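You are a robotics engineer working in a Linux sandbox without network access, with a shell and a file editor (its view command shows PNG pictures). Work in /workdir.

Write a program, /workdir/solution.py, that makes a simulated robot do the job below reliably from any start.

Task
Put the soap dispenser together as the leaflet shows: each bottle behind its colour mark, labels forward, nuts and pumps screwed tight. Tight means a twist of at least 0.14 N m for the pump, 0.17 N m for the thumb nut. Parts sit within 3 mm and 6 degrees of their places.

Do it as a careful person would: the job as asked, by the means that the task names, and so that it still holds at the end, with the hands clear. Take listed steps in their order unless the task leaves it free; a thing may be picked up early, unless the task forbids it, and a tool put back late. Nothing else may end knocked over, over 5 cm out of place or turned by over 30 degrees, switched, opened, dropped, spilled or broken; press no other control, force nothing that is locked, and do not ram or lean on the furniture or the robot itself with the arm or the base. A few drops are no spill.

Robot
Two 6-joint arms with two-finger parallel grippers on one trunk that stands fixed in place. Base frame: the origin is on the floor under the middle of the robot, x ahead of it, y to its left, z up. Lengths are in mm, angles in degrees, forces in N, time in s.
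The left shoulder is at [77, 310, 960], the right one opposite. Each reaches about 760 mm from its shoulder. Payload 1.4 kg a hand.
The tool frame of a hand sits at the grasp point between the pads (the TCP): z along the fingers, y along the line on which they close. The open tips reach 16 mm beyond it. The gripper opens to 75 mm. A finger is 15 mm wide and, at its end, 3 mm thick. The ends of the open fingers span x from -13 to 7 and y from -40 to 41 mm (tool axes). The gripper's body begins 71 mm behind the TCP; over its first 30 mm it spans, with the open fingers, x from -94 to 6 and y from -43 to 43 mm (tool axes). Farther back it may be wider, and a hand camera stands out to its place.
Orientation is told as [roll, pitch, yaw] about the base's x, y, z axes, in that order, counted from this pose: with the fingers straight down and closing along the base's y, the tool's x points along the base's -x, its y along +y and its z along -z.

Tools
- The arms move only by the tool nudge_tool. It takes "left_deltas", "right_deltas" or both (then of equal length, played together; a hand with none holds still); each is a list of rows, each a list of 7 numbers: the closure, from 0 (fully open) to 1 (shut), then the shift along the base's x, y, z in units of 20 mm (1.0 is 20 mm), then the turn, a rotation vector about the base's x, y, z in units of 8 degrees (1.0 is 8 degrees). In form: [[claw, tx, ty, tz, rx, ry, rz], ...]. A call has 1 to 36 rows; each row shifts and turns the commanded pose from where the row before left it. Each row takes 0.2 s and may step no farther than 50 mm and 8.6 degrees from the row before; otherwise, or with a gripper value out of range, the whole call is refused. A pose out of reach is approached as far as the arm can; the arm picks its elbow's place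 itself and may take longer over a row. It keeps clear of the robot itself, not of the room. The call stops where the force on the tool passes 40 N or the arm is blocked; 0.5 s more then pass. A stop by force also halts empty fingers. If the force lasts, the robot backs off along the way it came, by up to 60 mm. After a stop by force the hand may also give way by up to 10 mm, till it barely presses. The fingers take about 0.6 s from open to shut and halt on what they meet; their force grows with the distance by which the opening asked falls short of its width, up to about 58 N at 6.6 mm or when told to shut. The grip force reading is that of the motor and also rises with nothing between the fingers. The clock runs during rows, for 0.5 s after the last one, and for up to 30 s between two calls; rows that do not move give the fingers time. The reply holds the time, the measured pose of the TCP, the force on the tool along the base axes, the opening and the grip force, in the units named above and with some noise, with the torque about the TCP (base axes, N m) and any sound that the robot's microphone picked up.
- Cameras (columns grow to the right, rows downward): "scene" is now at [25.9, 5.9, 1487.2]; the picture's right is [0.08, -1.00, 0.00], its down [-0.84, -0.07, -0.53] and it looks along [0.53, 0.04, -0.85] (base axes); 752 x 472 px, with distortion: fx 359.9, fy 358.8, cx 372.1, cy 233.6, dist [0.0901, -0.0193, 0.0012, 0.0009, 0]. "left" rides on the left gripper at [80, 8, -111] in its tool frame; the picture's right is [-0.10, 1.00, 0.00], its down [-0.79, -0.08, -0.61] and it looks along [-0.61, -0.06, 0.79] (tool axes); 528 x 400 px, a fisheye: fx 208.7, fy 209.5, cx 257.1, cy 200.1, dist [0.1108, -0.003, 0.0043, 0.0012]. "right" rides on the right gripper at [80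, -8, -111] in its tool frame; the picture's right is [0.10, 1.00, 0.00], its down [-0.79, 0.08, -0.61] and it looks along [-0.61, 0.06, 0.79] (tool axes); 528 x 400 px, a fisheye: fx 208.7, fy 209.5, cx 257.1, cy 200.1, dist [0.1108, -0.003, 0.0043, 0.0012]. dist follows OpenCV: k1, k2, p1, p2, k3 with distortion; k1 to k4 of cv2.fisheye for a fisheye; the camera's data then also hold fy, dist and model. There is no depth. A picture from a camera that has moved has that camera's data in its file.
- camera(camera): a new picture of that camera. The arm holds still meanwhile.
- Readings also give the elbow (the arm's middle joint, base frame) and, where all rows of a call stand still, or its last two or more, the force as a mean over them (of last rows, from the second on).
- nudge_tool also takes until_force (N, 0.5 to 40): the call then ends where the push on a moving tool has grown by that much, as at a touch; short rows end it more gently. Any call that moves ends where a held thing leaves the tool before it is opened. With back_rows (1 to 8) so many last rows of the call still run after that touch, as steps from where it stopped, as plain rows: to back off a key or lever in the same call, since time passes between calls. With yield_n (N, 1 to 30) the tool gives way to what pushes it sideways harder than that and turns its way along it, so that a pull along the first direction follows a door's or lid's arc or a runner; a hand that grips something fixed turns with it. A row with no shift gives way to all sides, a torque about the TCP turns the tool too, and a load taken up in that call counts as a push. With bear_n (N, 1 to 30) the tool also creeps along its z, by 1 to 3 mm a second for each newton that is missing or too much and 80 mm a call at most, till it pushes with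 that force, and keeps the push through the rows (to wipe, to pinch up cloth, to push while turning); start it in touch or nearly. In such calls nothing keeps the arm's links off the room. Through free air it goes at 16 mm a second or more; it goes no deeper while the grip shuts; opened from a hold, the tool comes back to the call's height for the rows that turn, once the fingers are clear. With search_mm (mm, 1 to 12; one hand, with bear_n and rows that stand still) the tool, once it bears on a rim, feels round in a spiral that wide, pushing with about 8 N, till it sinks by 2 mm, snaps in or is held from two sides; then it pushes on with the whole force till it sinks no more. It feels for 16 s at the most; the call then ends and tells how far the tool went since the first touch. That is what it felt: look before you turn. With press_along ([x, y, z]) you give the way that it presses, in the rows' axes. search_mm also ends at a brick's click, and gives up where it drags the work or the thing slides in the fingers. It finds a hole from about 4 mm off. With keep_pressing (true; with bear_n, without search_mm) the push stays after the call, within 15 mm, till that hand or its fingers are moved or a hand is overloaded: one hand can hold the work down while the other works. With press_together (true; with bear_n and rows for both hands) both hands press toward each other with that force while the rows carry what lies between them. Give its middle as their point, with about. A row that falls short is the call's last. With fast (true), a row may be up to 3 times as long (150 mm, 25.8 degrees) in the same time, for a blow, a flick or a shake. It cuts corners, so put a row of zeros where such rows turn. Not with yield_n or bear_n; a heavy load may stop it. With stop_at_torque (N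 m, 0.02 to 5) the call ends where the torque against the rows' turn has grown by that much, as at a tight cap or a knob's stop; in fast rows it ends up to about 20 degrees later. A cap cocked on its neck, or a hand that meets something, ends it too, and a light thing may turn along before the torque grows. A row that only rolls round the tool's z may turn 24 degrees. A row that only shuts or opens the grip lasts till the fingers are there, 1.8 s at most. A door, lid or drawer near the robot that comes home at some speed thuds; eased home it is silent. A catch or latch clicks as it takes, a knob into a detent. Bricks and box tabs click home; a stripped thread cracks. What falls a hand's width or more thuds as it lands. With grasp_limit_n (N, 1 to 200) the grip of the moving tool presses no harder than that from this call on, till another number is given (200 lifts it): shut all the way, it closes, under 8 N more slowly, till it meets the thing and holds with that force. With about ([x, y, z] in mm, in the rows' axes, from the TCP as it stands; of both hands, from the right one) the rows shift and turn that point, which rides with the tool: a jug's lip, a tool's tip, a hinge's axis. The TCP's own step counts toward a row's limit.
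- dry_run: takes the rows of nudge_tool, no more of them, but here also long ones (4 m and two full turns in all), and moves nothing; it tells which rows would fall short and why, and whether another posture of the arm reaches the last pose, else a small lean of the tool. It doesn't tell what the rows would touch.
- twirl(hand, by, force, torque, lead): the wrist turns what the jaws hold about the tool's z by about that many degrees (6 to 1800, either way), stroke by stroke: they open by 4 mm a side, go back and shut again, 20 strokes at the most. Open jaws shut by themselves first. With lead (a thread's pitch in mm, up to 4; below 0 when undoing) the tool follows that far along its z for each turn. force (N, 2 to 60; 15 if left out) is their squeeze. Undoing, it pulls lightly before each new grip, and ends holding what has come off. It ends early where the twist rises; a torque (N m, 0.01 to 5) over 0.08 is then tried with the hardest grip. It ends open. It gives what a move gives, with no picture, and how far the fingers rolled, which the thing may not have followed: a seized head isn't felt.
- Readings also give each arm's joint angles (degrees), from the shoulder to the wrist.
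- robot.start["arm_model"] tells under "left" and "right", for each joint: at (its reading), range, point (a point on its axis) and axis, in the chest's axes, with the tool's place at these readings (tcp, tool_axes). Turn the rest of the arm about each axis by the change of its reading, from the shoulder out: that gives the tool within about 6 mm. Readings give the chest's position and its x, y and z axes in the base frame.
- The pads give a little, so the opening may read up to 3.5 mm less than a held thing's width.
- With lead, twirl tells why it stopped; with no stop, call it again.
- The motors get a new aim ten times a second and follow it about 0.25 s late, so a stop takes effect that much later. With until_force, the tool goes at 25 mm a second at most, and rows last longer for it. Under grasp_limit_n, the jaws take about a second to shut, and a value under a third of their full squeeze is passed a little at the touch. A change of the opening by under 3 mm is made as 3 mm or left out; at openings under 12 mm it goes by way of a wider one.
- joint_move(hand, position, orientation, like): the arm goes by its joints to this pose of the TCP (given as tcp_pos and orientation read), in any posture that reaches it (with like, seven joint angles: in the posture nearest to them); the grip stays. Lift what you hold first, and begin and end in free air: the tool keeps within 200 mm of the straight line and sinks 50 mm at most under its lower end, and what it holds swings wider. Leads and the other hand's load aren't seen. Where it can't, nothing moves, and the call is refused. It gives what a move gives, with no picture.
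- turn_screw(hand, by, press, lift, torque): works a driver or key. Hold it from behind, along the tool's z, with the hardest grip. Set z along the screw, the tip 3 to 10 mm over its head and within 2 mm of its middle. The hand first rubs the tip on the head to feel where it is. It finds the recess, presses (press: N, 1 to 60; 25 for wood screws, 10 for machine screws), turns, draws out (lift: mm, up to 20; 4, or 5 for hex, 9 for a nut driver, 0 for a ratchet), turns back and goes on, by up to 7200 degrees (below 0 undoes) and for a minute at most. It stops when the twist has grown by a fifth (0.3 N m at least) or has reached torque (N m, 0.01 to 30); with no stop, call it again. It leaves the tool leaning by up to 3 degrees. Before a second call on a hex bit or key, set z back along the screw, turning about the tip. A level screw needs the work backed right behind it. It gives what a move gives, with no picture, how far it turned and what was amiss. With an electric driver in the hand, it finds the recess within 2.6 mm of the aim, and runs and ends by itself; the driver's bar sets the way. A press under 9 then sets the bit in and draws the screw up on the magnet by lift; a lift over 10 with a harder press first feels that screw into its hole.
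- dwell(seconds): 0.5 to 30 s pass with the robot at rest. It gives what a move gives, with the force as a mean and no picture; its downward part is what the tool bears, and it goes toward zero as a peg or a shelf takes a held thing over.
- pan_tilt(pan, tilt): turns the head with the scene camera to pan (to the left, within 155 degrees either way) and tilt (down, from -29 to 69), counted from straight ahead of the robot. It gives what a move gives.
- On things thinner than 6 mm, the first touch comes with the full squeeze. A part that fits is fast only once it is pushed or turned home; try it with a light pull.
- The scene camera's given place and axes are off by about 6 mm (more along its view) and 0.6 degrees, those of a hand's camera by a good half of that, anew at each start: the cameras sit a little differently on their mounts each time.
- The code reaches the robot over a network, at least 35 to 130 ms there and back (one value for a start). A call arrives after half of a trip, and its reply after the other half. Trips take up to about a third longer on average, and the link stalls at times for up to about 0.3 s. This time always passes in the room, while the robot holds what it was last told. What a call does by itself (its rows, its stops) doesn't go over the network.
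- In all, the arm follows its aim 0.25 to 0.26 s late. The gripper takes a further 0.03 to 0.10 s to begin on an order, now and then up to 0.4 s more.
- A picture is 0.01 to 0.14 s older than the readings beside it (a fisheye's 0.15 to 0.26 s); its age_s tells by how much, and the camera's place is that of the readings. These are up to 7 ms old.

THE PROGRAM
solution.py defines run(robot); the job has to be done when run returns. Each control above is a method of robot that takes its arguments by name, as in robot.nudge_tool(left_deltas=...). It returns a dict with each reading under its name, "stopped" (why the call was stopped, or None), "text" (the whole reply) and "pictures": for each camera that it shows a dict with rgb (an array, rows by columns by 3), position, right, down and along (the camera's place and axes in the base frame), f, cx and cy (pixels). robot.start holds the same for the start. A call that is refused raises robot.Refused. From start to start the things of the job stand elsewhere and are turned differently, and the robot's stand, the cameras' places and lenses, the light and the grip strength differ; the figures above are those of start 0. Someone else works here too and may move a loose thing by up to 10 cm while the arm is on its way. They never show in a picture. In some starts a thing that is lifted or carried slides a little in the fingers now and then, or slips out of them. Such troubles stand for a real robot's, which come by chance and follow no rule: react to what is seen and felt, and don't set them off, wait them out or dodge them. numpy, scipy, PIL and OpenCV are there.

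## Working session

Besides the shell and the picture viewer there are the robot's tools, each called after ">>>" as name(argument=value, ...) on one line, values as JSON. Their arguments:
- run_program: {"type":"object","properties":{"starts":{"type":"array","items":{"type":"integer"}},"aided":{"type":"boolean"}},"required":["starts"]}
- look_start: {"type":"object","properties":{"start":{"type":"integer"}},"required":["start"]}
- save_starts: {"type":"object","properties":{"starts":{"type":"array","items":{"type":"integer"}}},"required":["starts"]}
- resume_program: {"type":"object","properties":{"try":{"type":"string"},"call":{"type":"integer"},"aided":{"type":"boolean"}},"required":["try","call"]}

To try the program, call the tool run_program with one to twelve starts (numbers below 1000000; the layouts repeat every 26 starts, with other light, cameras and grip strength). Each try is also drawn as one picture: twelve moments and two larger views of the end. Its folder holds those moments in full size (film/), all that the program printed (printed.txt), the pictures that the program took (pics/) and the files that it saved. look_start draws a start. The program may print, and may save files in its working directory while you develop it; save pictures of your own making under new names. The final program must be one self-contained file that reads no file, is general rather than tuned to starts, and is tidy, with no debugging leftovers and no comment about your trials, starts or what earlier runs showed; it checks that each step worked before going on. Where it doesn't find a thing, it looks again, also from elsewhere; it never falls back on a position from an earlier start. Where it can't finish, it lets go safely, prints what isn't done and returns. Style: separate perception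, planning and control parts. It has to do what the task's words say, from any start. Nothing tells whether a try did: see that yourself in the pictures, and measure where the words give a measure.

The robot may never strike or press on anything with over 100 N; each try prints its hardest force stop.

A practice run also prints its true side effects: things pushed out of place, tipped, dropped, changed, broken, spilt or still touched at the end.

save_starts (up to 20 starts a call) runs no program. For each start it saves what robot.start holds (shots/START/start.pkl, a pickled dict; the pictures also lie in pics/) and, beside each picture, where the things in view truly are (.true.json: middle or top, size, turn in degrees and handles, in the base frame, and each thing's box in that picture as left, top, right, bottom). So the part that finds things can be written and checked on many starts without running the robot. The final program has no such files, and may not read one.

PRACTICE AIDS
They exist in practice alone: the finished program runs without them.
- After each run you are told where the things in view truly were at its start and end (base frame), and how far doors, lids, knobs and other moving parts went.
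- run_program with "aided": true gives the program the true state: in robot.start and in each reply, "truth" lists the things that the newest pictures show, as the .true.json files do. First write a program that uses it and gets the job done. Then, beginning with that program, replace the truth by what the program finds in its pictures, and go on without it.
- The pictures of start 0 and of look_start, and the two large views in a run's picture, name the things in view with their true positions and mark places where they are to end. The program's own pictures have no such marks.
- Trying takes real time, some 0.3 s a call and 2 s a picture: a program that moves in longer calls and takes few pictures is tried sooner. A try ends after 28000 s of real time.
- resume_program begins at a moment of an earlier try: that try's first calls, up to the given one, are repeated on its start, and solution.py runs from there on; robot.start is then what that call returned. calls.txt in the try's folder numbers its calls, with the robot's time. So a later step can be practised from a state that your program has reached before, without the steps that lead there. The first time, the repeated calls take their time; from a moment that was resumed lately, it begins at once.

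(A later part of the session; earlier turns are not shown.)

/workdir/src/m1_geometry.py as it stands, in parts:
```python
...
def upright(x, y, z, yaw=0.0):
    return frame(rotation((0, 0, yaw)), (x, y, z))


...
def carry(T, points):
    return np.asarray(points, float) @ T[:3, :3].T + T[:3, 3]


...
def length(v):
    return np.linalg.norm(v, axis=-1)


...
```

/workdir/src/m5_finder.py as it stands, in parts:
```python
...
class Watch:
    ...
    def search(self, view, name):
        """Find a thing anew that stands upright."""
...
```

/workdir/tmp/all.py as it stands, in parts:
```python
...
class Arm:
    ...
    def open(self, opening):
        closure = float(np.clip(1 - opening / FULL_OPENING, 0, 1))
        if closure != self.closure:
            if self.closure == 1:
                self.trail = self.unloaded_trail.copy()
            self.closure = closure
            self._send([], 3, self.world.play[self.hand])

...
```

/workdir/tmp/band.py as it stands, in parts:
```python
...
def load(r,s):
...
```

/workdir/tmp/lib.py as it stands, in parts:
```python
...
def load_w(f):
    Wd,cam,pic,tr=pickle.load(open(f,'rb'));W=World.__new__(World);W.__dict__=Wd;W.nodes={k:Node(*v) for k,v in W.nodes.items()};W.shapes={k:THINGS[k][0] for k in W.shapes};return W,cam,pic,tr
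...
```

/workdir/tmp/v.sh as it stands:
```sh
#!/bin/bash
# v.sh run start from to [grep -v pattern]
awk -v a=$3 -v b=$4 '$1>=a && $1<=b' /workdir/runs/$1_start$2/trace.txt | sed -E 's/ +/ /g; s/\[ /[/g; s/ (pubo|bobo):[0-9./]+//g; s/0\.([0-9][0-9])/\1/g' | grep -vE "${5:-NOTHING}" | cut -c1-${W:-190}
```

View /workdir/tmp/a.png

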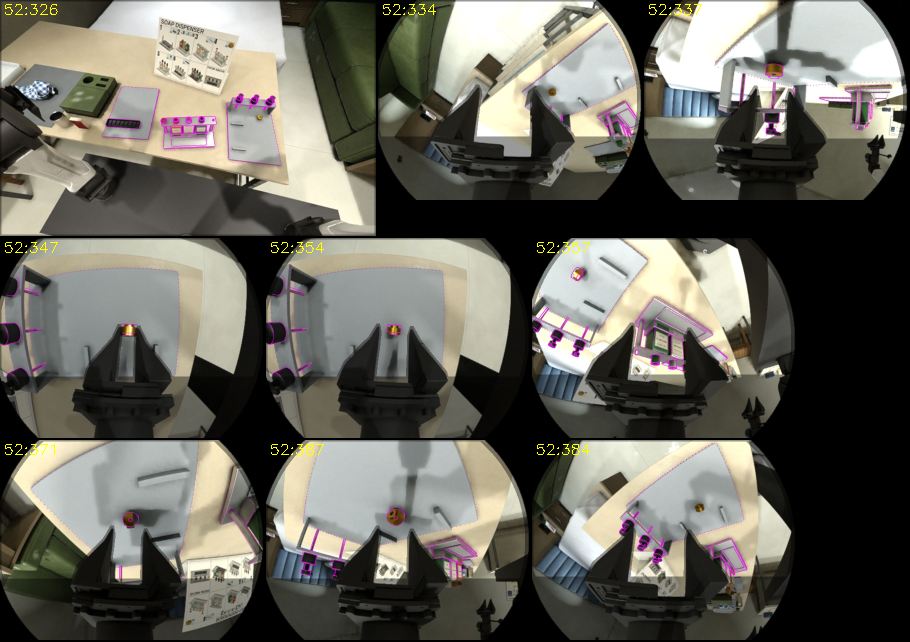

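```bash
cd /workdir; W=200 tmp/v.sh 034 53 764 878 'see s|travel' | grep -v " see " | head -130
```

```text
 764 1758 third pump on right T(56.4 24.8 119 y84 t1) err(0.1 0.6 -3.2 y7 l3) grip [15.9 -0. 12.9 82.3 -78.7 -62. ] 
 766 1764 third pump on right T(56.4 24.8 119 y84 t1) err(0.1 0.6 -0.9 y8 l3) grip [14.6 -0.1 11.4 78.2 -74.2 -65.6] 
 768 1769 third pump on right T(56.2 23.8 119 y84 t3) err(-1.0 2.2 -2.1 y9 l4) grip [15. 0. 11. 77.4 -71.9 -67. ] 
 769 1772 slide miss [-1.4 1.6 2.8] [0.9 0. 1.3] F [-0.3 1. -1.6]
 769 1772 line_up right third pump 1.0 third pump holder
 770 1775 settle miss [0. 0.7 0.3] [0.2 0. 0.1]
 771 1775 third pump on right T(60.9 21.8 124 y80 t4) err(0.3 1.6 -2.2 y9 l2) grip [15.1 -0. 10.6 76. -69.9 -68.5] 
 772 1778 slide miss [-2.3 1.7 16.2] [2. -1.9 2.1] F [-1.1 -1.9 5.5]
 773 1778 third pump on right T(58.7 21.3 119 y83 t2) err(0.3 1.1 -2.2 y9 l3) grip [14.9 -0.1 10.4 75.8 -69.4 -69. ] 
 775 1784 third pump on right T(57.5 20.5 119 y85 t3) err(0.8 2.2 -2.8 y8 l4) grip [15. -0.2 10.7 76. -69.4 -69.2] 
 777 1790 third pump on right T(57.5 20.5 119 y85 t3) err(-1.5 1.9 -2.8 y9 l5) grip [15.4 -0.2 10.9 75.6 -69.1 -69.6] 
 779 1795 third pump on right T(58.7 21.3 119 y85 t7) err(-3.6 1.7 -4.3 y10 l6) grip [16.1 -0.3 11.2 75.2 -68.6 -70.1] 
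 780 1798 slide miss [-4.2 0.7 -0.9] [0.4 0.4 1.4] F [3.2 2.4 -2.2]
 780 1798 line_up right third pump 1.0 third pump holder
 781 1801 settle miss [-0.7 0.7 0.7] [-0.2 0. 0.2]
 782 1803 settle miss [0.3 -0.8 -1. ] [-0.3 0.2 -0.3]
 783 1803 third pump on right T(63.0 22.4 124 y80 t5) err(0.5 1.4 -1.5 y9 l4) grip [13.9 -0.3 10. 72.3 -65.8 -72.1] 
 784 1808 settle miss [2.7 0.4 1.8] [0.3 -0.8 0.2]
 785 1811 settle miss [0.6 0.1 1. ] [0.1 -0.2 0.3]
 786 1811 third pump on right T(61.1 22.8 124 y80 t1) err(0.1 1.3 -1.0 y10 l1) grip [13.8 -0.3 9.8 71.8 -65.2 -72.7] 
 786 1811 TROUBLE in settle a pose is out of the right arm's reach
 786 1811 clear
 786 1811 put_back right third pump
 786 1811 lift right third pump
 789 1817 put_down right third pump
 791 1831 line_up right third pump 3
 792 1831 third pump on right T(216.8 149.2 145 y-21 t0) err(1.3 -0.0 -0.7 y10 l0) grip [13.5 0.2 9.9 72.7 -64.9 -72.4] 
 793 1836 slide miss [6.5 3.4 26.2] [1.2 -2.9 -0.3] F [-4.7 -1.8 12.1]
 793 1836 let_go right third pump
 800 1853 third pump on None T(214.4 162.0 73 y-18 t0) err(-0.4 -1.8 1.1 y7 l1) 
 800 1853 third pump on None T(214.4 162.0 73 y-18 t0) err(-0.4 -1.1 1.1 y6 l0) 
 800 1853 plan third pump right w 29.6 tilt 30.0 at take 29.94 at place 30.0 rating -4.75 cost 4.5 0s
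 800 1853 take third pump
 800 1853 grip third pump
 802 1862 third pump on None T(214.4 162.0 73 y-18 t0) err(-0.9 -9.3 -0.3 y4 l0) 
 802 1862 line_up right right 1.8 third pump
 803 1866 settle miss [2.5 -1.1 0.1] [0.2 -0.4 -0.1]
 804 1868 settle miss [0.5 -0.6 0.7] [0.1 -0.2 -0.2]
 805 1868 third pump on None T(214.4 162.0 73 y-18 t0) err(-1.2 -8.9 -1.2 y3 l1) 
 806 1870 slide miss [2.5 -0.8 1.2] [0.4 -0.4 -0.3] F [0.1 -0.1 1.8]
 806 1870 shut_on right third pump 35
 807 1873 opening 29.0
 807 1873 lift right third pump
 811 1878 third pump on right T(216.1 160.6 137 y-19 t1) err(-1.2 -7.3 -2.9 y3 l2) grip [6.6 -0.2 20.4 110.3 -109.9 -30.4] 
 811 1878 bring right third pump
 813 1884 third pump on right T(61.8 30.8 191 y87 t1) err(0.4 -0.4 0.5 y3 l1) grip [6.4 -0.2 20.8 109.8 -110. -30.8] 
 813 1884 feed right third pump
 813 1884 line_up right third pump 2.5 third pump holder
 814 1888 settle miss [-0.2 0.2 -1.7] [-0.3 0.4 0. ]
 815 1888 third pump on right T(60.9 21.8 185 y87 t1) err(0.4 0.5 -0.1 y3 l1) grip [6.6 -0.2 20.8 109.6 -110. -30.8] 
 816 1892 slide miss [-0.2 -0.1 -0.3] [-0. 0.1 -0.1] F [4. 3.5 1.1]
 817 1892 third pump on right T(59.9 22.0 162 y87 t0) err(0.8 0.1 0.4 y3 l0) grip [6.3 -0.2 20.9 109.6 -109.8 -30.9] 
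 818 1895 slide miss [-1.1 -0.5 -2.6] [-0.2 0.1 0.3] F [-0.5 0.5 1.6]
 818 1895 feed right third pump
 818 1895 line_up right third pump 1.0 third pump holder
 819 1898 settle miss [-0. -0.3 -2.9] [-0.1 0.2 -0.1]
 820 1900 settle miss [-0.3 0.3 -1.9] [-0.2 0. 0.1]
 821 1900 third pump on right T(61.1 22.8 121 y87 t0) err(0.7 -0.1 0.3 y3 l0) grip [6.6 -0.2 20.4 110. -110. -30.4] 
 822 1903 slide miss [0.8 2.2 18.2] [1.2 -0.1 -0.6] F [1.7 -0.6 12.9]
 823 1903 third pump on right T(58.1 23.4 119 y86 t1) err(0.6 0.4 0.3 y3 l1) grip [6.7 -0.2 19.9 109.8 -109.4 -31. ] 
 825 1909 third pump on right T(57.4 24.6 119 y87 t2) err(0.6 0.5 -0.1 y3 l3) grip [7.9 -0.2 19.5 106.3 -105.7 -35.5] 
 827 1915 third pump on right T(56.4 24.8 119 y86 t0) err(0.6 0.6 -0.6 y4 l1) grip [8.7 -0.1 18.6 104. -103.1 -38.2] 
 829 1920 third pump on right T(55.4 25.0 119 y86 t1) err(0.3 0.3 -0.5 y4 l1) grip [8.9 -0.1 18.1 102.3 -101.1 -40.1] 
 830 1924 slide miss [-0.5 2.1 3.7] [0.7 -0.1 0.4] F [-0.7 0.5 -1.6]
 830 1924 line_up right third pump 1.0 third pump holder
 831 1926 settle miss [-1.1 0.2 -0.1] [-0. 0.2 -0. ]
 832 1929 settle miss [-0.1 -0.3 -0.7] [-0. 0.1 0.1]
 833 1929 third pump on right T(60.7 20.8 121 y86 t2) err(0.3 0.8 0.4 y4 l1) grip [8.9 -0. 18.2 101.8 -100.6 -40.6] 
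 834 1933 settle miss [0. -0.2 0.1] [0.1 -0.1 -0. ]
 835 1933 third pump on right T(61.1 22.8 122 y86 t1) err(0.3 0.1 0.8 y4 l1) grip [9. 0.1 18.2 101.4 -100. -41. ] 
 836 1936 slide miss [-0.7 4.6 18. ] [2.3 -0.1 0.7] F [0. -2.6 8.4]
 837 1936 third pump on right T(57.4 24.6 119 y87 t2) err(-0.8 -0.2 -0.8 y4 l2) grip [9.2 0. 18.2 101.3 -100. -41.1] 
 839 1942 third pump on right T(56.4 24.8 119 y86 t0) err(0.1 0.4 -0.8 y4 l1) grip [9.4 -0. 18. 100.5 -99.2 -42. ] 
 841 1947 third pump on right T(55.4 25.0 119 y85 t1) err(0.5 0.3 -0.8 y5 l1) grip [10. -0.1 17.4 98. -96.6 -44.8] 
 843 1953 third pump on right T(55.4 25.0 119 y83 t1) err(1.3 0.4 -0.5 y7 l3) grip [10.8 -0.1 15.9 93.1 -91.7 -49.7] 
 844 1956 slide miss [0. 1.4 2.9] [0.3 -0.2 0.1] F [-0.3 0.3 -2.2]
 844 1956 line_up right third pump 1.0 third pump holder
 845 1958 settle miss [0.7 -0.5 -0.1] [0.2 0.1 0.1]
 846 1958 third pump on right T(59.9 22.0 122 y83 t1) err(-3.2 1.0 -1.1 y7 l12) grip [9.1 -0.1 18.5 101. -99.6 -40.9] 
 847 1962 settle miss [-1.6 4.2 2.4] [0.8 -0. 0.5]
 848 1965 settle miss [-0.1 2.9 1. ] [0.7 -0.1 0.2]
 849 1968 settle miss [0.1 2.1 1.4] [0.4 -0.1 0.3]
 850 1970 settle miss [-0.6 0.5 1.5] [0.4 -0.1 0.1]
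 851 1970 third pump on right T(60.7 20.8 126 y83 t9) err(2.5 0.8 0.4 y8 l11) grip [10.7 -0.1 16.1 93.1 -92.7 -48.8] 
 852 1974 settle miss [1.1 -5.3 -3.9] [-1.2 0.3 -0.8]
 853 1977 settle miss [0.4 -2.1 -3.6] [-0.5 0.2 -0.3]
 854 1980 settle miss [0.1 -1. 0.6] [-0.4 0.2 -0.1]
 855 1980 third pump on right T(61.1 22.8 123 y82 t2) err(1.7 0.2 -0.0 y8 l1) grip [10.7 -0. 16. 93. -92.6 -49. ] 
 856 1983 settle miss [0.1 -0.7 -1.1] [-0.2 0. 0.1]
 857 1983 third pump on right T(60.9 21.8 122 y83 t2) err(1.2 0.8 -0.5 y7 l0) grip [10.8 -0. 16. 92.8 -92.8 -49. ] 
 858 1986 slide miss [2.1 1.8 17.8] [1.9 -0.6 -0.1] F [-0.7 -2.5 6.8]
 859 1986 third pump on right T(58.3 24.4 119 y82 t3) err(1.1 1.2 -0.5 y8 l2) grip [11. -0. 15.8 92.4 -92.5 -49.4] 
 861 1992 third pump on right T(56.4 24.8 119 y81 t0) err(0.6 1.2 -0.9 y9 l1) grip [11.3 -0.1 15.1 89.7 -89.5 -52.2] 
 863 1997 third pump on right T(55.4 25.0 119 y80 t1) err(-0.1 0.9 -1.3 y12 l1) grip [11.7 -0.1 14.6 86.3 -86.4 -54.3] 
 865 2003 third pump on right T(55.2 24.0 119 y78 t1) err(-0.1 1.8 -1.0 y13 l1) grip [11.4 -0.2 13.7 82.1 -81.8 -58.1] 
 866 2006 slide miss [-0.9 2.9 5.9] [1.2 -0.2 0.8] F [-0.3 0.3 -2.6]
 866 2006 line_up right third pump 1.0 third pump holder
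 867 2009 settle miss [-0.7 -0.4 -0.4] [-0.3 -0.1 -0.3]
 868 2009 third pump on right T(61.6 20.6 122 y76 t1) err(0.5 1.6 -0.7 y14 l2) grip [11.5 -0.2 13.3 81.1 -80.7 -59.1] 
 869 2012 slide miss [-0.7 1. 7.8] [1.1 0. 0.7] F [-0.8 -2.3 4.1]
 870 2012 third pump on right T(60.9 21.8 109 y76 t0) err(-4.7 1.5 -12.7 y15 l13) grip [21.2 -0.1 18.6 89.3 -88.9 -51.9] 
 870 2012 leave_on_thread right third pump 0 0
 870 2012 let_go right third pump holder
 874 2018 third pump on holder T(60.7 20.8 108 y76 t0) err(-2.6 2.4 -10.7 y15 l0) 
 874 2018 clear
 878 2030 third pump on holder T(60.7 20.8 108 y76 t0) err(-0.6 3.4 -8.6 y13 l1) 
 878 2030 lose third pump
```

```bash
cd /workdir; cat > tmp/collar.py <<'E'
exec(open('/workdir/tmp/lib.py').read())
import re
for d in sorted(glob.glob('/workdir/runs/%s_start*'%sys.argv[1])):
    L=open(d+'/trace.txt').read().split('\n');log={n:(k,kw,o) for n,k,kw,o in pickle.load(open(d+'/log.pkl','rb'))}
    for i,l in enumerate(L):
        m=re.match(r'\s*(\d+)\s+\d+ line_up (\w+) (\w+ pump) 1.0',l)
        if not m: continue
        j=next((j for j in range(i+1,len(L)) if 'slide miss' in L[j] or 'TROUBLE' in L[j]),None)
        if 'TROUBLE' in L[j]: print(d[-7:],'trouble');continue
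        n=int(L[j].split()[0])-1
        f=d+'/w_%04d.pkl'%n
        if not os.path.exists(f): continue
        W,cam,pic,tr=load_w(f) if 0 else pickle.load(open(f,'rb'))
        o=log[n][2];tr=o['truth'];tcp=np.array(o[m[2]+'_tcp_pos']) if m[2]+'_tcp_pos' in o else np.array(log[n-1][2][m[2]+'_tcp_pos'])
        p=min((t for t in tr if t['name']=='pump'),key=lambda t:length(np.array(t['centre'])-tcp));b=min((t for t in tr if 'refill' in t['name']),key=lambda t:length(np.array(t['centre'][:2])-p['centre'][:2]))
        ax=carry(upright(*p['centre'],p['yaw']),(0,5.5,0))
        miss=np.array(re.findall(r'-?\d+\.\d*',L[j].split('slide miss')[1])[:3],float)
        print(d[-2:],n,m[2][0],m[3][:2],'true off',(ax-b['centre'])[:2].round(1),'z',p['centre'][2]-740-119,'tilt',p['tilt'],b['tilt'],'miss',miss,'FAIL' if miss[2]>13.5 else '')
E
python3 tmp/collar.py 034
```

```text
53 507 r fi true off [-0.2  0.4] z 3.0 tilt 1 0 miss [ 1.3 -1.3  8.4] 
53 622 r se true off [ 1.  -0.6] z 4.0 tilt 1 0 miss [-0.1 -2.   8.7] 
53 747 r th true off [-0.   0.4] z 3.0 tilt 1 0 miss [ 0.9  1.1 16.4] FAIL
53 760 r th true off [-0.5  1.5] z 4.0 tilt 1 0 miss [-0.1  2.8 16.7] FAIL
53 771 r th true off [-0.2  0.5] z 5.0 tilt 4 0 miss [-2.3  1.7 16.2] FAIL
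start53 trouble
53 821 r th true off [0.1 1.4] z 2.0 tilt 0 0 miss [ 0.8  2.2 18.2] FAIL
53 835 r th true off [0.2 0.4] z 3.0 tilt 1 0 miss [-0.7  4.6 18. ] FAIL
53 857 r th true off [-0.5  1.5] z 3.0 tilt 2 0 miss [ 2.1  1.8 17.8] FAIL
53 868 r th true off [-0.8 -0.5] z 3.0 tilt 1 0 miss [-0.7  1.   7.8] 
54 477 r fi true off [-0.1 -0.6] z 3.0 tilt 1 0 miss [ 0.9 -1.4  8.1] 
54 587 r se true off [-1.   2.4] z 5.0 tilt 0 0 miss [ 2.3  1.6 16.4] FAIL
54 599 r se true off [-0.6  0.3] z 4.0 tilt 6 0 miss [-0.1  6.3 17.9] FAIL
54 614 r se true off [-0.   0.1] z 2.0 tilt 1 0 miss [0.4 0.7 8.2] 
54 735 r th true off [-0.   1.4] z 4.0 tilt 1 0 miss [ 0.1 -0.7  9.2] 
55 413 r fi true off [-0.2  1.8] z 5.0 tilt 1 0 miss [ 0.8 -1.2  8.3] 
55 529 r se true off [ 0.2 -0.5] z 4.0 tilt 0 0 miss [ 1.1 -1.3  8.7] 
55 646 r th true off [ 0.  -0.5] z 4.0 tilt 1 0 miss [ 1.1 -1.5  8.4] 
56 471 r fi true off [0.7 0.5] z 4.0 tilt 1 0 miss [ 1.4 -1.2  8.5] 
56 584 r se true off [0.7 0.5] z 4.0 tilt 1 0 miss [-0.4 -1.   8.2] 
56 704 r th true off [-0.4 -0.7] z 3.0 tilt 1 0 miss [ 0.8 -0.6  8.3] 
57 468 r fi true off [-0.5  1.3] z 5.0 tilt 0 0 miss [ 2.5  3.4 17.8] FAIL
57 484 r fi true off [-0.6 -0.7] z 5.0 tilt 2 0 miss [ 0.8 -0.2  8.1] 
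57 594 r se true off [-0.5  0.5] z 4.0 tilt 0 0 miss [ 0.3  0.4 17.5] FAIL
57 606 r se true off [-0.2  0.4] z 3.0 tilt 2 0 miss [-1.6  0.6  7.7] 
57 714 r th true off [-0.4 -0.5] z 2.0 tilt 1 0 miss [ 0.4 -0.   8.7] 
58 520 r fi true off [-0.2  0.2] z 3.0 tilt 1 0 miss [ 1.8 -1.7  8.9] 
58 650 r se true off [0.8 1.4] z 1.0 tilt 0 0 miss [ 0.2  0.3 10.2] 
58 782 r th true off [-0.3  1.2] z 4.0 tilt 1 0 miss [ 0.6  0.4 17.9] FAIL
58 794 r th true off [-1.   0.1] z 2.0 tilt 4 0 miss [ 1.5  5.  18.1] FAIL
58 818 r th true off [-1.4  0.9] z 4.0 tilt 1 0 miss [ 0.1  3.1 17.4] FAIL
58 872 r th true off [-0.9  1.1] z 2.0 tilt 1 0 miss [ 0.5  0.4 18.2] FAIL
58 886 r th true off [-1.6 -0.1] z 3.0 tilt 3 0 miss [ 3.   4.6 18. ] FAIL
58 902 r th true off [-0.2 -0.2] z 4.0 tilt 1 0 miss [1.6 0.6 8. ] 
59 427 r fi true off [1.  0.1] z 4.0 tilt 1 0 miss [ 0.2 -1.7  8.6] 
59 561 r se true off [ 0.1 -0.6] z 3.0 tilt 1 0 miss [1.  0.1 8.5] 
59 683 r th true off [-0.8  0.4] z 3.0 tilt 0 0 miss [ 0.7 -0.3  8.1] 
61 453 r fi true off [0.3 0.5] z 3.0 tilt 0 0 miss [ 1.8 -0.9  8.1] 
61 563 r se true off [-0.6  1.5] z 3.0 tilt 1 0 miss [ 2.2  2.4 16.7] FAIL
61 576 r se true off [-1.7 -0.5] z 3.0 tilt 2 0 miss [1.7 0.  8.9] 
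61 683 l th true off [-1.1  0.6] z 3.0 tilt 1 0 miss [ 0.1 -1.8  7.3] 
62 488 r fi true off [-0.8  0. ] z 3.0 tilt 1 0 miss [ 1.4  1.6 17.6] FAIL
62 498 r fi true off [-0.7 -0. ] z 3.0 tilt 2 0 miss [ 3.1  4.8 17.7] FAIL
62 515 r fi true off [-0.5  0.9] z 2.0 tilt 1 0 miss [ 4.9  0.8 17.2] FAIL
62 526 r fi true off [-2.1  0.7] z 5.0 tilt 4 0 miss [ 3.   3.4 15.7] FAIL
62 593 r fi true off [1.1 3.1] z 4.0 tilt 1 0 miss [ 3.3  4.6 17. ] FAIL
62 606 r fi true off [-1.9 -0.9] z 5.0 tilt 3 0 miss [ 2.6  4.5 17.3] FAIL
62 622 r fi true off [0.2 1. ] z 3.0 tilt 1 0 miss [ 3.3  3.1 17.2] FAIL
62 636 r fi true off [-0.4 -1.1] z 2.0 tilt 5 0 miss [-0.   1.8  9. ] 
62 736 r se true off [-1.   0.4] z 5.0 tilt 1 0 miss [ 0.2  0.4 18. ] FAIL
62 854 r th true off [ 0.3 -0.7] z 3.0 tilt 1 0 miss [-0.9 -0.2 17.7] FAIL
63 458 r fi true off [0.9 0.4] z 5.0 tilt 1 0 miss [ 1.   1.6 18.2] FAIL
63 470 r fi true off [-1.4  0.5] z 4.0 tilt 0 0 miss [-0.  -0.2  8.9] 
63 585 r se true off [0.4 0.5] z 4.0 tilt 1 0 miss [ 1.3  0.7 17.8] FAIL
63 596 r se true off [-0.6 -1.5] z 3.0 tilt 2 0 miss [-0.4 -0.3 17.8] FAIL
63 710 r th true off [-0.5  0.7] z 2.0 tilt 0 0 miss [ 0.6 -0.8  8.4] 
```

```bash
cd /workdir; cat > tmp/feeds.py <<'E'
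import glob,re,sys,collections
S=collections.defaultdict(list)
for d in sorted(sum((glob.glob('/workdir/runs/%s_start*'%r) for r in sys.argv[1:]),[])):
    L=open(d+'/trace.txt').read().split('\n')
    for i,l in enumerate(L):
        m=re.match(r'\s*(\d+)\s+\d+ feed (\w+) (.*)',l)
        if not m: continue
        s='';key=None;prev=''
        for x in L[i+1:]:
            if re.search(r' (let_go|leave_on_thread|feed|TROUBLE)',x):
                if 'TROUBLE' in x: s+='!'
                break
            if ' line_up ' in x: s+='L';key=key or m[3].split()[-1]+re.search(r' (\d\.\d) ',x)[1];prev='L'
            elif 'slide miss' in x: s+='s';prev='s'
            elif '  see' in x: s+='.' 
        S[key].append(d[-2:]+m[2][0]+':'+s)
for k,v in S.items(): print(k,' '.join(v))
E
python3 tmp/feeds.py 034; W=170 tmp/v.sh 034 53 120 165 'see s|travel| see '
```

```text
bottle1.5 52l:L..s.s. 52l:L.s...s. 52l:L.s.s. 53l:L.s.s. 53l:L.s.s. 53l:L...s.s. 54l:L..s.s. 54l:L.s.s. 54l:L.s..s. 55l:L.s.s. 55l:L.s.s. 55l:L.s.s. 56l:L.s.s. 56l:L..s.s. 56l:L..s.s. 57l:L..s.s. 57l:L..s.s. 57l:L..s.s. 58l:L.s.s. 58l:L.s.s. 58l:L..s.s. 59l:L.s.s. 59l:L.s..s. 59l:L.s.s. 60l:L.s.s. 60l:L.s.s. 60l:L.s.s. 61l:L.s.s. 61l:L..s.s. 61l:L.s.s. 62l:L.s.s. 62l:L.s.s. 62l:L..s..s. 63l:L.s.s. 63l:L.s....sL..s..s. 63l:L.s.s.
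plate1.2 52r:L..s.s. 53r:L.s.s. 53l:L.s..s. 54l:L.s.s. 55l:L.s.s. 56r:L..s..s. 57l:L.s.s. 58l:L.s.s. 59l:L.s.s. 61l:L.s.s. 62r:L..s..s. 63r:L.s.s.
nut0.7 52r:L...s. 53r:L..s.. 53r:L.s. 54r:L.s.. 54l:L..s.. 55r:L.s. 55l:L..s. 56r:L..s....sL..s. 56l:L..s. 57r:L.s. 57l:L.s. 58l:L.s. 58r:L...s. 59l:L.s....sL.s. 59r:L.s.... 61l:L.s. 61l:L..s. 62r:L..s. 62l:L..s. 63r:L...s. 63r:L..s.
pump2.5 53r:L.s.s 53r:L.s.s 53r:L.s.s 53r:L.s.s 54r:L.s.s 54r:L.s.s 54r:L.s.s 55r:L.s.s 55r:L.s.s 55r:L.s.s 56r:L.s.s 56r:L.s.s 56r:L.s.s 57r:L.s.s 57r:L.s.s 57r:L.s.s 58r:L.s.s 58r:L.s.s 58r:L.s.s 58r:L.s.s 59r:L.s.s 59r:L.s.s 59r:L.s.s 61r:L..s.s 61r:L.s.s 61l:L.s.s 62r:L.s.s 62r:L.s.s 62r:L.s.s 62r:L..s.s 63r:L.s.s 63r:L.s.s 63r:L.s.s
pump1.0 53r:L..s. 53r:L..s. 53r:L..s....sL..s....sL.s....sL..! 53r:L.s....sL..s....sL....s....sL.s. 54r:L..s. 54r:L..s....sL.s....sL..s. 54r:L.s. 55r:L..s. 55r:L.s. 55r:L.s. 56r:L..s. 56r:L.s. 56r:L.s. 57r:L..s....sL..s. 57r:L..s....sL.s. 57r:L..s. 58r:L.s. 58r:L.s. 58r:L..s....sL.s....sL...s..! 58r:L..s....sL..s....sL..s. 59r:L..s. 59r:L.s. 59r:L.s. 61r:L..s. 61r:L..s....sL..s. 61l:L..s. 62r:L.s....sL.s....sL...s....sL.s....s! 62r:L...s....sL..s....sL..s....sL.s. 62r:L.s.. 62r:L.s.. 63r:L..s....sL.s. 63r:L.s....sL.s.. 63r:L.s.
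 120 291 opening 41.4
 120 291 lift right plate
 124 296 plate on right T(196.9 -2.0 57 y79 t2) err(0.0 1.3 -0.1 y0 l2) grip [0.8 -0.1 13.4 -0.1 -160.1 0.1] 
 124 296 bring right plate
 126 303 plate on right T(5.0 23.5 144 y179 t1) err(-0.2 0.2 0.5 y0 l1) grip [0.8 -0.2 13.2 -0. -160. 0.4] 
 126 303 feed right plate
 126 303 line_up right plate 1.2 plate holder
 127 307 settle miss [-0.3 -0.9 -5.7] [-0.5 0.5 -0.1]
 128 309 settle miss [0.1 -1. -2.6] [-0.3 0.1 0.1]
 129 312 settle miss [0.2 -0.3 1.2] [-0.2 0.2 0.1]
 130 312 plate on right T(1.6 22.1 134 y-180 t0) err(-1.3 0.5 -0.0 y0 l0) grip [0.8 -0.2 13.2 0. -160.1 0.4] 
 131 314 slide miss [1.3 -0.8 0.4] [0.2 0.2 -0.3] F [0.7 0.7 0.1]
 132 314 plate on right T(0.5 21.4 120 y-180 t0) err(0.2 0.9 0.3 y-0 l0) grip [0.8 -0.2 13.1 -0. -160.2 0.3] 
 133 317 slide miss [0.7 -1.3 4.7] [0.4 -0.1 -0.2] F [1.2 0.4 2.2]
 134 317 plate on right T(1.6 22.1 109 y-180 t1) err(-0.2 0.4 0.1 y-0 l0) grip [1.1 -0.2 12.8 -0.1 -160. 0.3] 
 134 317 let_go right plate holder
 138 323 plate on holder T(1.6 22.1 105 y-180 t0) err(-1.8 0.7 1.7 y0 l4) 
 142 335 plate on holder T(1.6 22.1 105 y-180 t0) err(-1.4 0.6 1.9 y0 l4) 
 142 335 TROUBLE in fit_plate it does not lie on the posts
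 142 335 clear
 144 339 JOINTMOVE
 147 348 plate on holder T(1.6 22.1 105 y-180 t0) err(-1.4 0.5 1.8 y0 l3) 
 147 348 plate on holder T(1.6 22.1 105 y-180 t0) err(-1.4 0.4 1.7 y0 l3) 
 147 348 plan plate left w 42.0 tilt 0.0 at take 3.25 at place 0.0 rating -1.76 cost 0.0 0s
 147 348 take plate
 147 348 grip plate
 151 360 plate on holder T(1.6 22.1 105 y-180 t0) err(-0.8 0.7 1.6 y-0 l3) 
 151 360 line_up left left 1.8 plate
 152 363 settle miss [0.4 -0.4 1. ] [-0.1 -0.2 0.1]
 153 363 plate on holder T(1.6 22.1 105 y-180 t0) err(-0.7 0.6 1.7 y-0 l3) 
 154 365 slide miss [0.9 -0.6 1. ] [-0.1 -0.2 0.1] F [0.4 0.1 2.1]
 154 365 shut_on left plate 40
 155 367 opening 41.4
 155 367 lift left plate
 159 372 plate on left T(-1.9 19.8 137 y-180 t2) err(-0.3 -0.0 0.4 y-0 l2) grip [0.5 0.2 15.4 -179.4 -0.1 3.9] 
 159 372 bring left plate
 161 375 plate on left T(0.8 18.2 142 y-180 t2) err(-0.8 -0.0 0.6 y-0 l1) grip [0.5 0.1 15.5 -179.3 -0.1 3.9] 
 161 375 feed left plate
 161 375 line_up left plate 1.2 plate holder
 162 378 settle miss [-0.7 -0.5 -3.5] [-0.1 0.3 -0. ]
 163 381 settle miss [-0.3 -0.1 -2.4] [0. 0.4 -0. ]
 164 383 settle miss [-0.2 0. -0.4] [0. 0.2 -0. ]
 165 383 plate on left T(0.5 21.4 132 y-180 t1) err(-0.7 0.5 0.7 y0 l0) grip [0.5 0.2 15.3 -179.5 -0.2 4.1] 
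```

```bash
cd /workdir; W=150 tmp/v.sh 034 62 636 712 'see s|travel| see |settle|opening|shut_on|line_up|slide'; W=150 tmp/v.sh 034 58 902 980 'see s|travel| see |settle|opening|shut_on|line_up|slide'; grep -h "== done screw the .* pump" runs/034_*/trace.txt | sed -E 's/ +/ /g' | cut -d' ' -f8-19 | tr '\n' ';'
```

```text
 636 1529 first pump on right T(52.7 14.9 121 y-27 t5) err(1.4 1.0 0.4 y7 l3) grip [9.5 0. 9.9 74.5 -70.3 -68.5] 
 638 1532 first pump on right T(53.7 17.9 108 y-26 t0) err(0.8 0.3 0.7 y6 l1) grip [9.4 -0.1 9.6 74.5 -70.2 -69. ] 
 638 1532 leave_on_thread right first pump 0 0
 638 1532 let_go right first pump holder
 642 1538 first pump on holder T(53.7 16.9 108 y-26 t0) err(0.2 0.9 0.5 y2 l0) 
 642 1538 point first pump left 10
 647 1558 first pump on holder T(53.7 16.9 108 y-26 t0) err(0.3 0.7 0.4 y2 l0) 
 650 1564 first pump on holder T(53.7 16.9 108 y-26 t0) err(0.3 0.7 0.5 y1 l0) 
 657 1577 first pump on holder T(55.7 17.0 108 y0 t0) err(0.3 0.1 0.7 y0 l0) 
 657 1577 tighten first pump left 10
 661 1588 first pump on holder T(55.7 17.0 108 y0 t0) err(0.1 -0.1 0.5 y-1 l0) 
 666 1603 stroke left to 0.0 of 230.0 twists [01, -01, 0.0] free 08 h 4.37
 669 1606 first pump on holder T(60.6 25.1 107 y130 t0) err(-0.1 0.2 -0.3 y-2 l0) 
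 673 1617 first pump on holder T(60.6 25.1 107 y130 t0) err(-0.4 0.0 -0.6 y-2 l0) 
 678 1631 stroke left to 0.0 of 230.0 twists [-04, -02, 0.0] free 08 h 2.58
 681 1633 first pump on holder T(50.7 18.9 105 y-64 t0) err(0.6 0.2 -0.1 y2 l0) 
 684 1642 first pump on holder T(50.7 18.9 105 y-64 t0) err(0.5 0.2 -0.2 y3 l0) 
 695 1661 stroke left to 0.0 of 230.0 twists [02, -01, -03, -01, -01, -02, -01, -01, -03] free 08 h 1.08
 698 1664 first pump on holder T(61.6 24.1 103 y111 t0) err(-0.1 -0.3 0.4 y1 l0) 
 701 1673 first pump on holder T(61.6 24.1 103 y111 t0) err(-0.4 -0.2 0.2 y1 l0) 
 902 2114 third pump on right T(58.4 28.3 123 y156 t1) err(-1.3 -0.1 -0.6 y14 l0) grip [12.9 0.2 13. 85.4 -84.7 -56.3] 
 904 2117 third pump on right T(57.6 26.2 109 y156 t1) err(-1.1 -0.2 -0.5 y14 l1) grip [12.9 0.2 12.8 84.2 -83.8 -57.4] 
 904 2117 leave_on_thread right third pump 0 0
 904 2117 let_go right third pump holder
 908 2124 third pump on holder T(57.5 27.2 108 y156 t0) err(-1.2 -1.1 0.5 y14 l1) 
 908 2124 point third pump left 10
 913 2144 third pump on holder T(57.5 27.2 108 y156 t0) err(-1.1 -0.1 0.5 y15 l0) 
 915 2147 third pump on holder T(57.5 27.2 108 y156 t0) err(-1.2 0.1 0.6 y15 l0) 
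 922 2164 third pump on holder T(55.5 16.9 108 y-12 t0) err(1.3 -0.7 0.5 y16 l0) 
 922 2164 tighten third pump left 10
 925 2173 third pump on holder T(55.5 16.9 108 y-12 t0) err(1.4 -0.5 0.3 y16 l0) 
 930 2187 stroke left to 0.0 of 230.0 twists [0.0, 03, -02] free 08 h 4.23
 933 2190 third pump on holder T(60.7 25.5 107 y118 t0) err(-1.5 1.0 -0.6 y28 l0) 
 937 2203 third pump on holder T(60.7 25.5 107 y118 t0) err(-1.5 1.1 -0.7 y29 l0) 
 942 2217 stroke left to 0.0 of 230.0 twists [-01, -03, 02] free 08 h 2.26
 945 2220 third pump on holder T(50.8 23.4 105 y-97 t0) err(-0.4 -3.8 -0.6 y28 l0) 
 948 2229 third pump on holder T(50.8 23.4 105 y-97 t0) err(-0.2 -3.8 -0.8 y29 l0) 
 964 2254 stroke left to 53 of 230.0 twists [-01, 02, 01, 0.0, 0.0, 01, 01, 03, 01, 03, 01, -03, -03, -03] free 08 h 52
 967 2256 third pump on holder T(60.9 23.5 103 y97 t0) err(0.1 -0.9 0.3 y2 l0) 
 971 2268 third pump on holder T(60.9 23.5 103 y97 t0) err(0.3 -0.8 -0.0 y2 l0) 
first pump on T(-54.7 16.7 102 y3 t0) err(1.3 0.3 0.5 y22;second pump on T(-1.6 16.7 102 y-17 t0) err(2.2 0.1 0.4 y22;first pump on T(56.3 16.0 102 y4 t0) err(-0.5 0.5 0.3 y-2;second pump on T(0.3 16.0 102 y2 t0) err(-0.2 0.2 0.4 y-2;third pump on T(-55.7 17.0 102 y0 t0) err(-0.2 -0.6 0.3 y-1;first pump on T(55.9 17.6 102 y2 t0) err(0.3 -1.0 0.5 y3;second pump on T(-0.0 17.3 102 y-1 t0) err(0.0 -0.8 0.3 y3;third pump on T(-56.1 16.0 102 y0 t0) err(-0.2 0.7 0.4 y-3;first pump on T(55.8 17.0 102 y0 t0) err(-0.1 -0.9 0.3 y-2;second pump on T(-0.0 16.5 102 y2 t0) err(-0.1 -0.5 0.3 y-2;third pump on T(-55.8 16.0 102 y5 t0) err(0.1 -0.0 0.3 y-2;first pump on T(56.1 17.2 102 y1 t0) err(-0.6 -0.7 0.3 y-3;second pump on T(-0.3 16.1 102 y0 t0) err(-0.6 0.4 0.2 y-10;third pump on T(-55.6 15.9 102 y2 t0) err(-0.2 0.7 0.3 y0;first pump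 on T(-56.0 16.2 102 y-1 t0) err(0.0 -0.0 0.5 y-1;second pump on T(0.3 16.1 102 y-1 t0) err(-0.6 0.2 0.4 y-3;third pump on T(54.5 16.8 102 y-13 t0) err(2.0 -0.7 0.4 y19;first pump on T(-56.2 16.0 102 y1 t0) err(2.4 0.6 0.5 y21;second pump on T(-0.5 16.3 102 y1 t0) err(3.1 0.6 0.4 y27;third pump on T(55.1 15.6 102 y-4 t0) err(0.8 0.6 0.3 y3;first pump on T(-55.9 16.1 102 y4 t0) err(0.1 0.3 0.4 y0;second pump on T(0.2 16.0 102 y2 t0) err(0.2 0.1 0.5 y2;third pump on T(55.2 15.9 102 y-1 t0) err(3.1 0.8 0.5 y28;first pump on T(55.7 16.0 102 y-1 t0) err(0.4 0.7 0.5 y4;second pump on T(0.7 17.0 102 y3 t0) err(-0.5 -0.6 0.4 y-2;third pump on T(-57.3 17.0 102 y-15 t0) err(0.5 -0.5 0.4 y4;first pump on T(-56.2 17.0 102 y0 t0) err(2.9 0.3 0.4 y28;second pump on T(-0.7 16.3 102 y-2 t0) err(0.8 0.4 0.3 y1;third pump on T(55.8 16.4 102 y3 t0) err(0.7 0.3 0.2 y1;
```

```bash
cd /workdir; cat tmp/o.py; python3 tmp/o.py 4 1.6 034_58:908:264,200,70 034_58:913:264,200,70 034_58:922:264,200,70 034_58:925:264,200,70 034_58:933:264,200,70 034_58:937:264,200,70 034_58:945:264,200,70 034_58:967:264,200,70;  W=150 tmp/v.sh 034 62 854 935 'see s|travel| see |settle|opening|shut_on|line_up|slide'
```

```text
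import sys,cv2,numpy as np,pickle
# o.py cols scale run_start:call[:x,y,halfsize] ...   tiles overlay pictures ("r" suffix on call: raw)
cols,sc=int(sys.argv[1]),float(sys.argv[2]);ims=[];crop=None
for a in sys.argv[3:]:
    p=a.split(':');r,s=p[0].split('_');c=p[1];d=f'/workdir/runs/{r}_start{s}/'
    if len(p)>2: crop=[int(v) for v in p[2].split(',')] if p[2] else None
    if c[-1]=='r': im=cv2.resize(pickle.load(open(d+'w_%04d.pkl'%int(c[:-1]),'rb'))[2]['rgb'][...,::-1].copy(),None,fx=2,fy=2,interpolation=cv2.INTER_CUBIC)
    else: im=cv2.imread(d+'o_%04d.jpg'%int(c))
    if crop: x,y,h=[2*v for v in crop];im=im[max(0,y-h):y+h,max(0,x-h):x+h]
    im=cv2.resize(im,None,fx=sc/2,fy=sc/2,interpolation=cv2.INTER_AREA if sc<2 else cv2.INTER_CUBIC);cv2.putText(im,f'{s}:{c}',(3,14),0,.5,(0,255,255),1);ims.append(im)
rows=[]
for i in range(0,len(ims),cols):
    h=max(m.shape[0] for m in ims[i:i+cols]);rows.append(np.hstack([cv2.copyMakeBorder(m,0,h-m.shape[0],0,2,0) for m in ims[i:i+cols]]))
w=max(r.shape[1] for r in rows);cv2.imwrite('/workdir/tmp/a.png',np.vstack([cv2.copyMakeBorder(r,0,2,0,w-r.shape[1],0) for r in rows]))
 854 1985 third pump on right T(-56.3 17.0 122 y-13 t1) err(-0.3 -1.3 0.5 y3 l0) grip [4.2 -0.2 23.9 100.3 -134.4 -13.2] 
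 856 1988 third pump on right T(-57.3 17.0 118 y-13 t0) err(0.2 -0.8 0.4 y3 l1) grip [4.1 -0.2 23.9 100.1 -134.5 -13.1] 
 858 1994 third pump on right T(-57.3 17.0 108 y-13 t0) err(0.2 -0.7 0.7 y3 l1) grip [4.1 -0.1 23.9 99.9 -134.4 -13.1] 
 858 1994 leave_on_thread right third pump 0 0
 858 1994 let_go right third pump holder
 862 2000 third pump on holder T(-57.3 17.0 108 y-13 t0) err(-0.2 -0.5 1.0 y2 l1) 
 862 2000 point third pump left 10
 867 2020 third pump on holder T(-57.3 17.0 108 y-13 t0) err(0.0 -0.1 0.4 y1 l0) 
 869 2023 third pump on holder T(-57.3 17.0 108 y-13 t0) err(0.0 0.0 0.4 y0 l0) 
 876 2036 third pump on holder T(-56.3 17.0 108 y2 t0) err(0.3 -0.2 0.4 y-1 l0) 
 876 2036 tighten third pump left 10
 879 2045 third pump on holder T(-56.3 17.0 108 y2 t0) err(0.2 -0.2 0.4 y-1 l0) 
 884 2059 stroke left to 0.0 of 230.0 twists [01, -02, 01] free 08 h 4.31
 887 2062 third pump on holder T(-51.5 26.1 107 y131 t0) err(-0.2 -0.6 -0.2 y-1 l0) 
 890 2071 third pump on holder T(-51.5 26.1 107 y131 t0) err(-0.4 -0.8 -0.4 y-1 l0) 
 895 2086 stroke left to 0.0 of 230.0 twists [03, -01, -0.0] free 08 h 2.7
 898 2088 third pump on holder T(-61.4 20.9 105 y-75 t0) err(0.1 -0.2 -0.3 y-2 l0) 
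 901 2097 third pump on holder T(-61.4 20.9 105 y-75 t0) err(0.1 -0.3 -0.3 y-2 l0) 
 913 2117 stroke left to 0.0 of 230.0 twists [-03, 01, 01, -02, -01, 0.0, -01, -02, -02, 0.0] free 08 h 1.03
 916 2120 third pump on holder T(-50.4 24.1 104 y106 t0) err(0.0 -0.4 -0.8 y3 l0) 
 919 2129 third pump on holder T(-50.4 24.1 104 y106 t0) err(-0.1 -0.5 -0.9 y3 l0) 
 932 2149 stroke left to 47.91 of 230.0 twists [-05, 01, -05, 0.0, -01, 0.0, 01, 0.1, 19, 64, 42] free 08 h -02
 935 2152 third pump on holder T(-57.3 17.0 102 y-15 t0) err(0.5 -0.5 0.4 y4 l0) 
```

View /workdir/tmp/a.png

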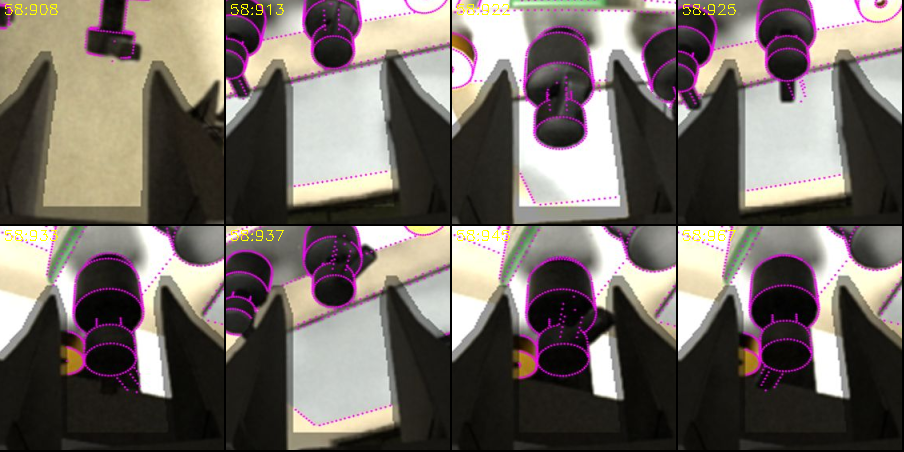

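```bash
cd /workdir; cat > tmp/moves.py <<'E'
import pickle,glob,sys,numpy as np
for d in sorted(sum((glob.glob('/workdir/runs/%s_start*'%r) for r in sys.argv[1:]),[])):
    last={}
    for n,k,kw,o in pickle.load(open(d+'/log.pkl','rb')):
        if k!='camera' or not o.get('truth'): continue
        for t in o['truth']:
            if t['name']=='thumb nut' and t['centre'][2]<760:
                key=tuple(t['centre'][:2])
                if all(np.hypot(key[0]-a,key[1]-b)>8 for a,b in last): last[key]=n
    print(d[-7:],{(int(a),int(b)):n for (a,b),n in last.items()})
E
python3 tmp/moves.py 027 034; python3 tmp/o.py 3 1.0 034_57:414:264,200,150 034_58:319:264,200,150 034_58:323:264,200,150 034_58:331 034_52:357r:110,70,30 034_52:387r:260,150,30; W=190 tmp/v.sh 034 57 405 414;  W=190 tmp/v.sh 034 58 323 334
```

```text
start40 {(394, -208): 4, (439, -191): 4}
start41 {(332, -177): 4, (390, -177): 4}
start42 {(312, -180): 4, (428, -158): 4, (398, -215): 139}
start43 {(349, -255): 4, (421, -238): 4}
start44 {(372, -214): 4, (435, -207): 4}
start45 {(335, -162): 4, (396, -157): 4}
start46 {(353, -205): 4, (481, -223): 4}
start47 {(252, -216): 4, (373, -240): 4}
start48 {(313, -260): 4, (422, -267): 4}
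start49 {(315, -163): 4, (428, -141): 4}
start50 {(405, -277): 4, (470, -289): 4}
start51 {(306, -165): 4, (386, -169): 4}
start52 {(373, -269): 4, (473, -277): 4, (529, -255): 322}
start53 {(351, -220): 4, (480, -223): 4, (367, -214): 324, (385, -211): 349}
start54 {(342, -198): 4, (448, -180): 4}
start55 {(319, -176): 4, (431, -182): 4}
start56 {(361, -239): 4, (459, -224): 4}
start57 {(293, -182): 4, (393, -189): 4}
start58 {(344, -194): 4, (387, -178): 4, (392, -87): 310, (416, -135): 360}
start59 {(298, -158): 4, (383, -145): 4}
start60 {(363, -223): 4, (478, -217): 4}
start61 {(327, -101): 4, (403, -83): 4}
start62 {(379, -219): 4, (471, -224): 4}
start63 {(291, -303): 4, (371, -309): 4}
 411 1021 stroke left to 0.0 of 240.0 twists [02, -01, -01, 02, -02, -02, -03, 0.0, 0.0, -03, -03, 0.0, 01, 11] free 07 h 07
 414 1024 see l holder:70/43/61 plate:64/21/57 pan:62/56/61 fipu:45/49/44 sepu:49/70/46 thpu:65/86/64 grbo:52/29/26 !senu:40/1.00/32
 414 1024 second nut on holder T(108.0 22.8 114 y98 t0) err(-0.3 -1.2 0.6 y-0 l1) 
 414 1024 TROUBLE in see the second nut is not where it was
 414 1024 clear
 323 773 see r holder:76/29/75 fipu:74/96/70 sepu:69/95/67 thpu:70/95/65 finu:61/96/59
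 323 773 find_stray second nut 4 rating 74 9s
 323 773 stray second nut True None T(-39.2 201.0 16 y114 t0) err(-4.0 -3.3 -5.8 y-0 l26)
 323 773 plan second nut left w 24.0 tilt 20.0 at take 7.89 at place 20.0 rating -13.93 cost 0.0 2s
 323 773 take second nut
 323 773 grip second nut
 323 773 travel left
 328 804 JOINTMOVE
 329 804 see l holder:74/17/73 fipu:79/68/79 sepu:82/37/81 thpu:80/72/77 senu:50/1.00/40
 329 804 second nut on None T(-39.2 201.0 16 y114 t0) err(-0.8 0.2 -2.8 y-0 l24) 
 329 804 line_up left left 1.8 second nut
 330 807 settle miss [-0.9 1.6 -3. ] [0.4 0.1 -0.1]
 331 810 settle miss [0.2 1. 0.2] [0.1 0.2 -0.1]
 332 810 see l fipu:78/61/75 sepu:84/25/83 thpu:84/48/84 senu:52/1.00/42
 332 810 second nut on None T(-39.2 201.0 16 y114 t0) err(-0.9 -0.5 -1.1 y-0 l23) 
 334 813 JOINTMOVE
 334 813 slide miss [0.3 -2.5 7.9] [-0.7 -0.4 -0.2] F [-0.7 0.2 1.1]
 334 813 TROUBLE in grip a finger met something on its way down to the second nut
 334 813 clear[ WARN:0@0.011] global loadsave.cpp:275 findDecoder imread_('/workdir/runs/034_start58/o_0319.jpg'): can't open/read file: check file path/integrity
Traceback (most recent call last):
  File "/workdir/tmp/o.py", line 9, in <module>
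    if crop: x,y,h=[2*v for v in crop];im=im[max(0,y-h):y+h,max(0,x-h):x+h]
                                          ~~^^^^^^^^^^^^^^^^^^^^^^^^^^^^^^^
TypeError: 'NoneType' object is not subscriptable
```

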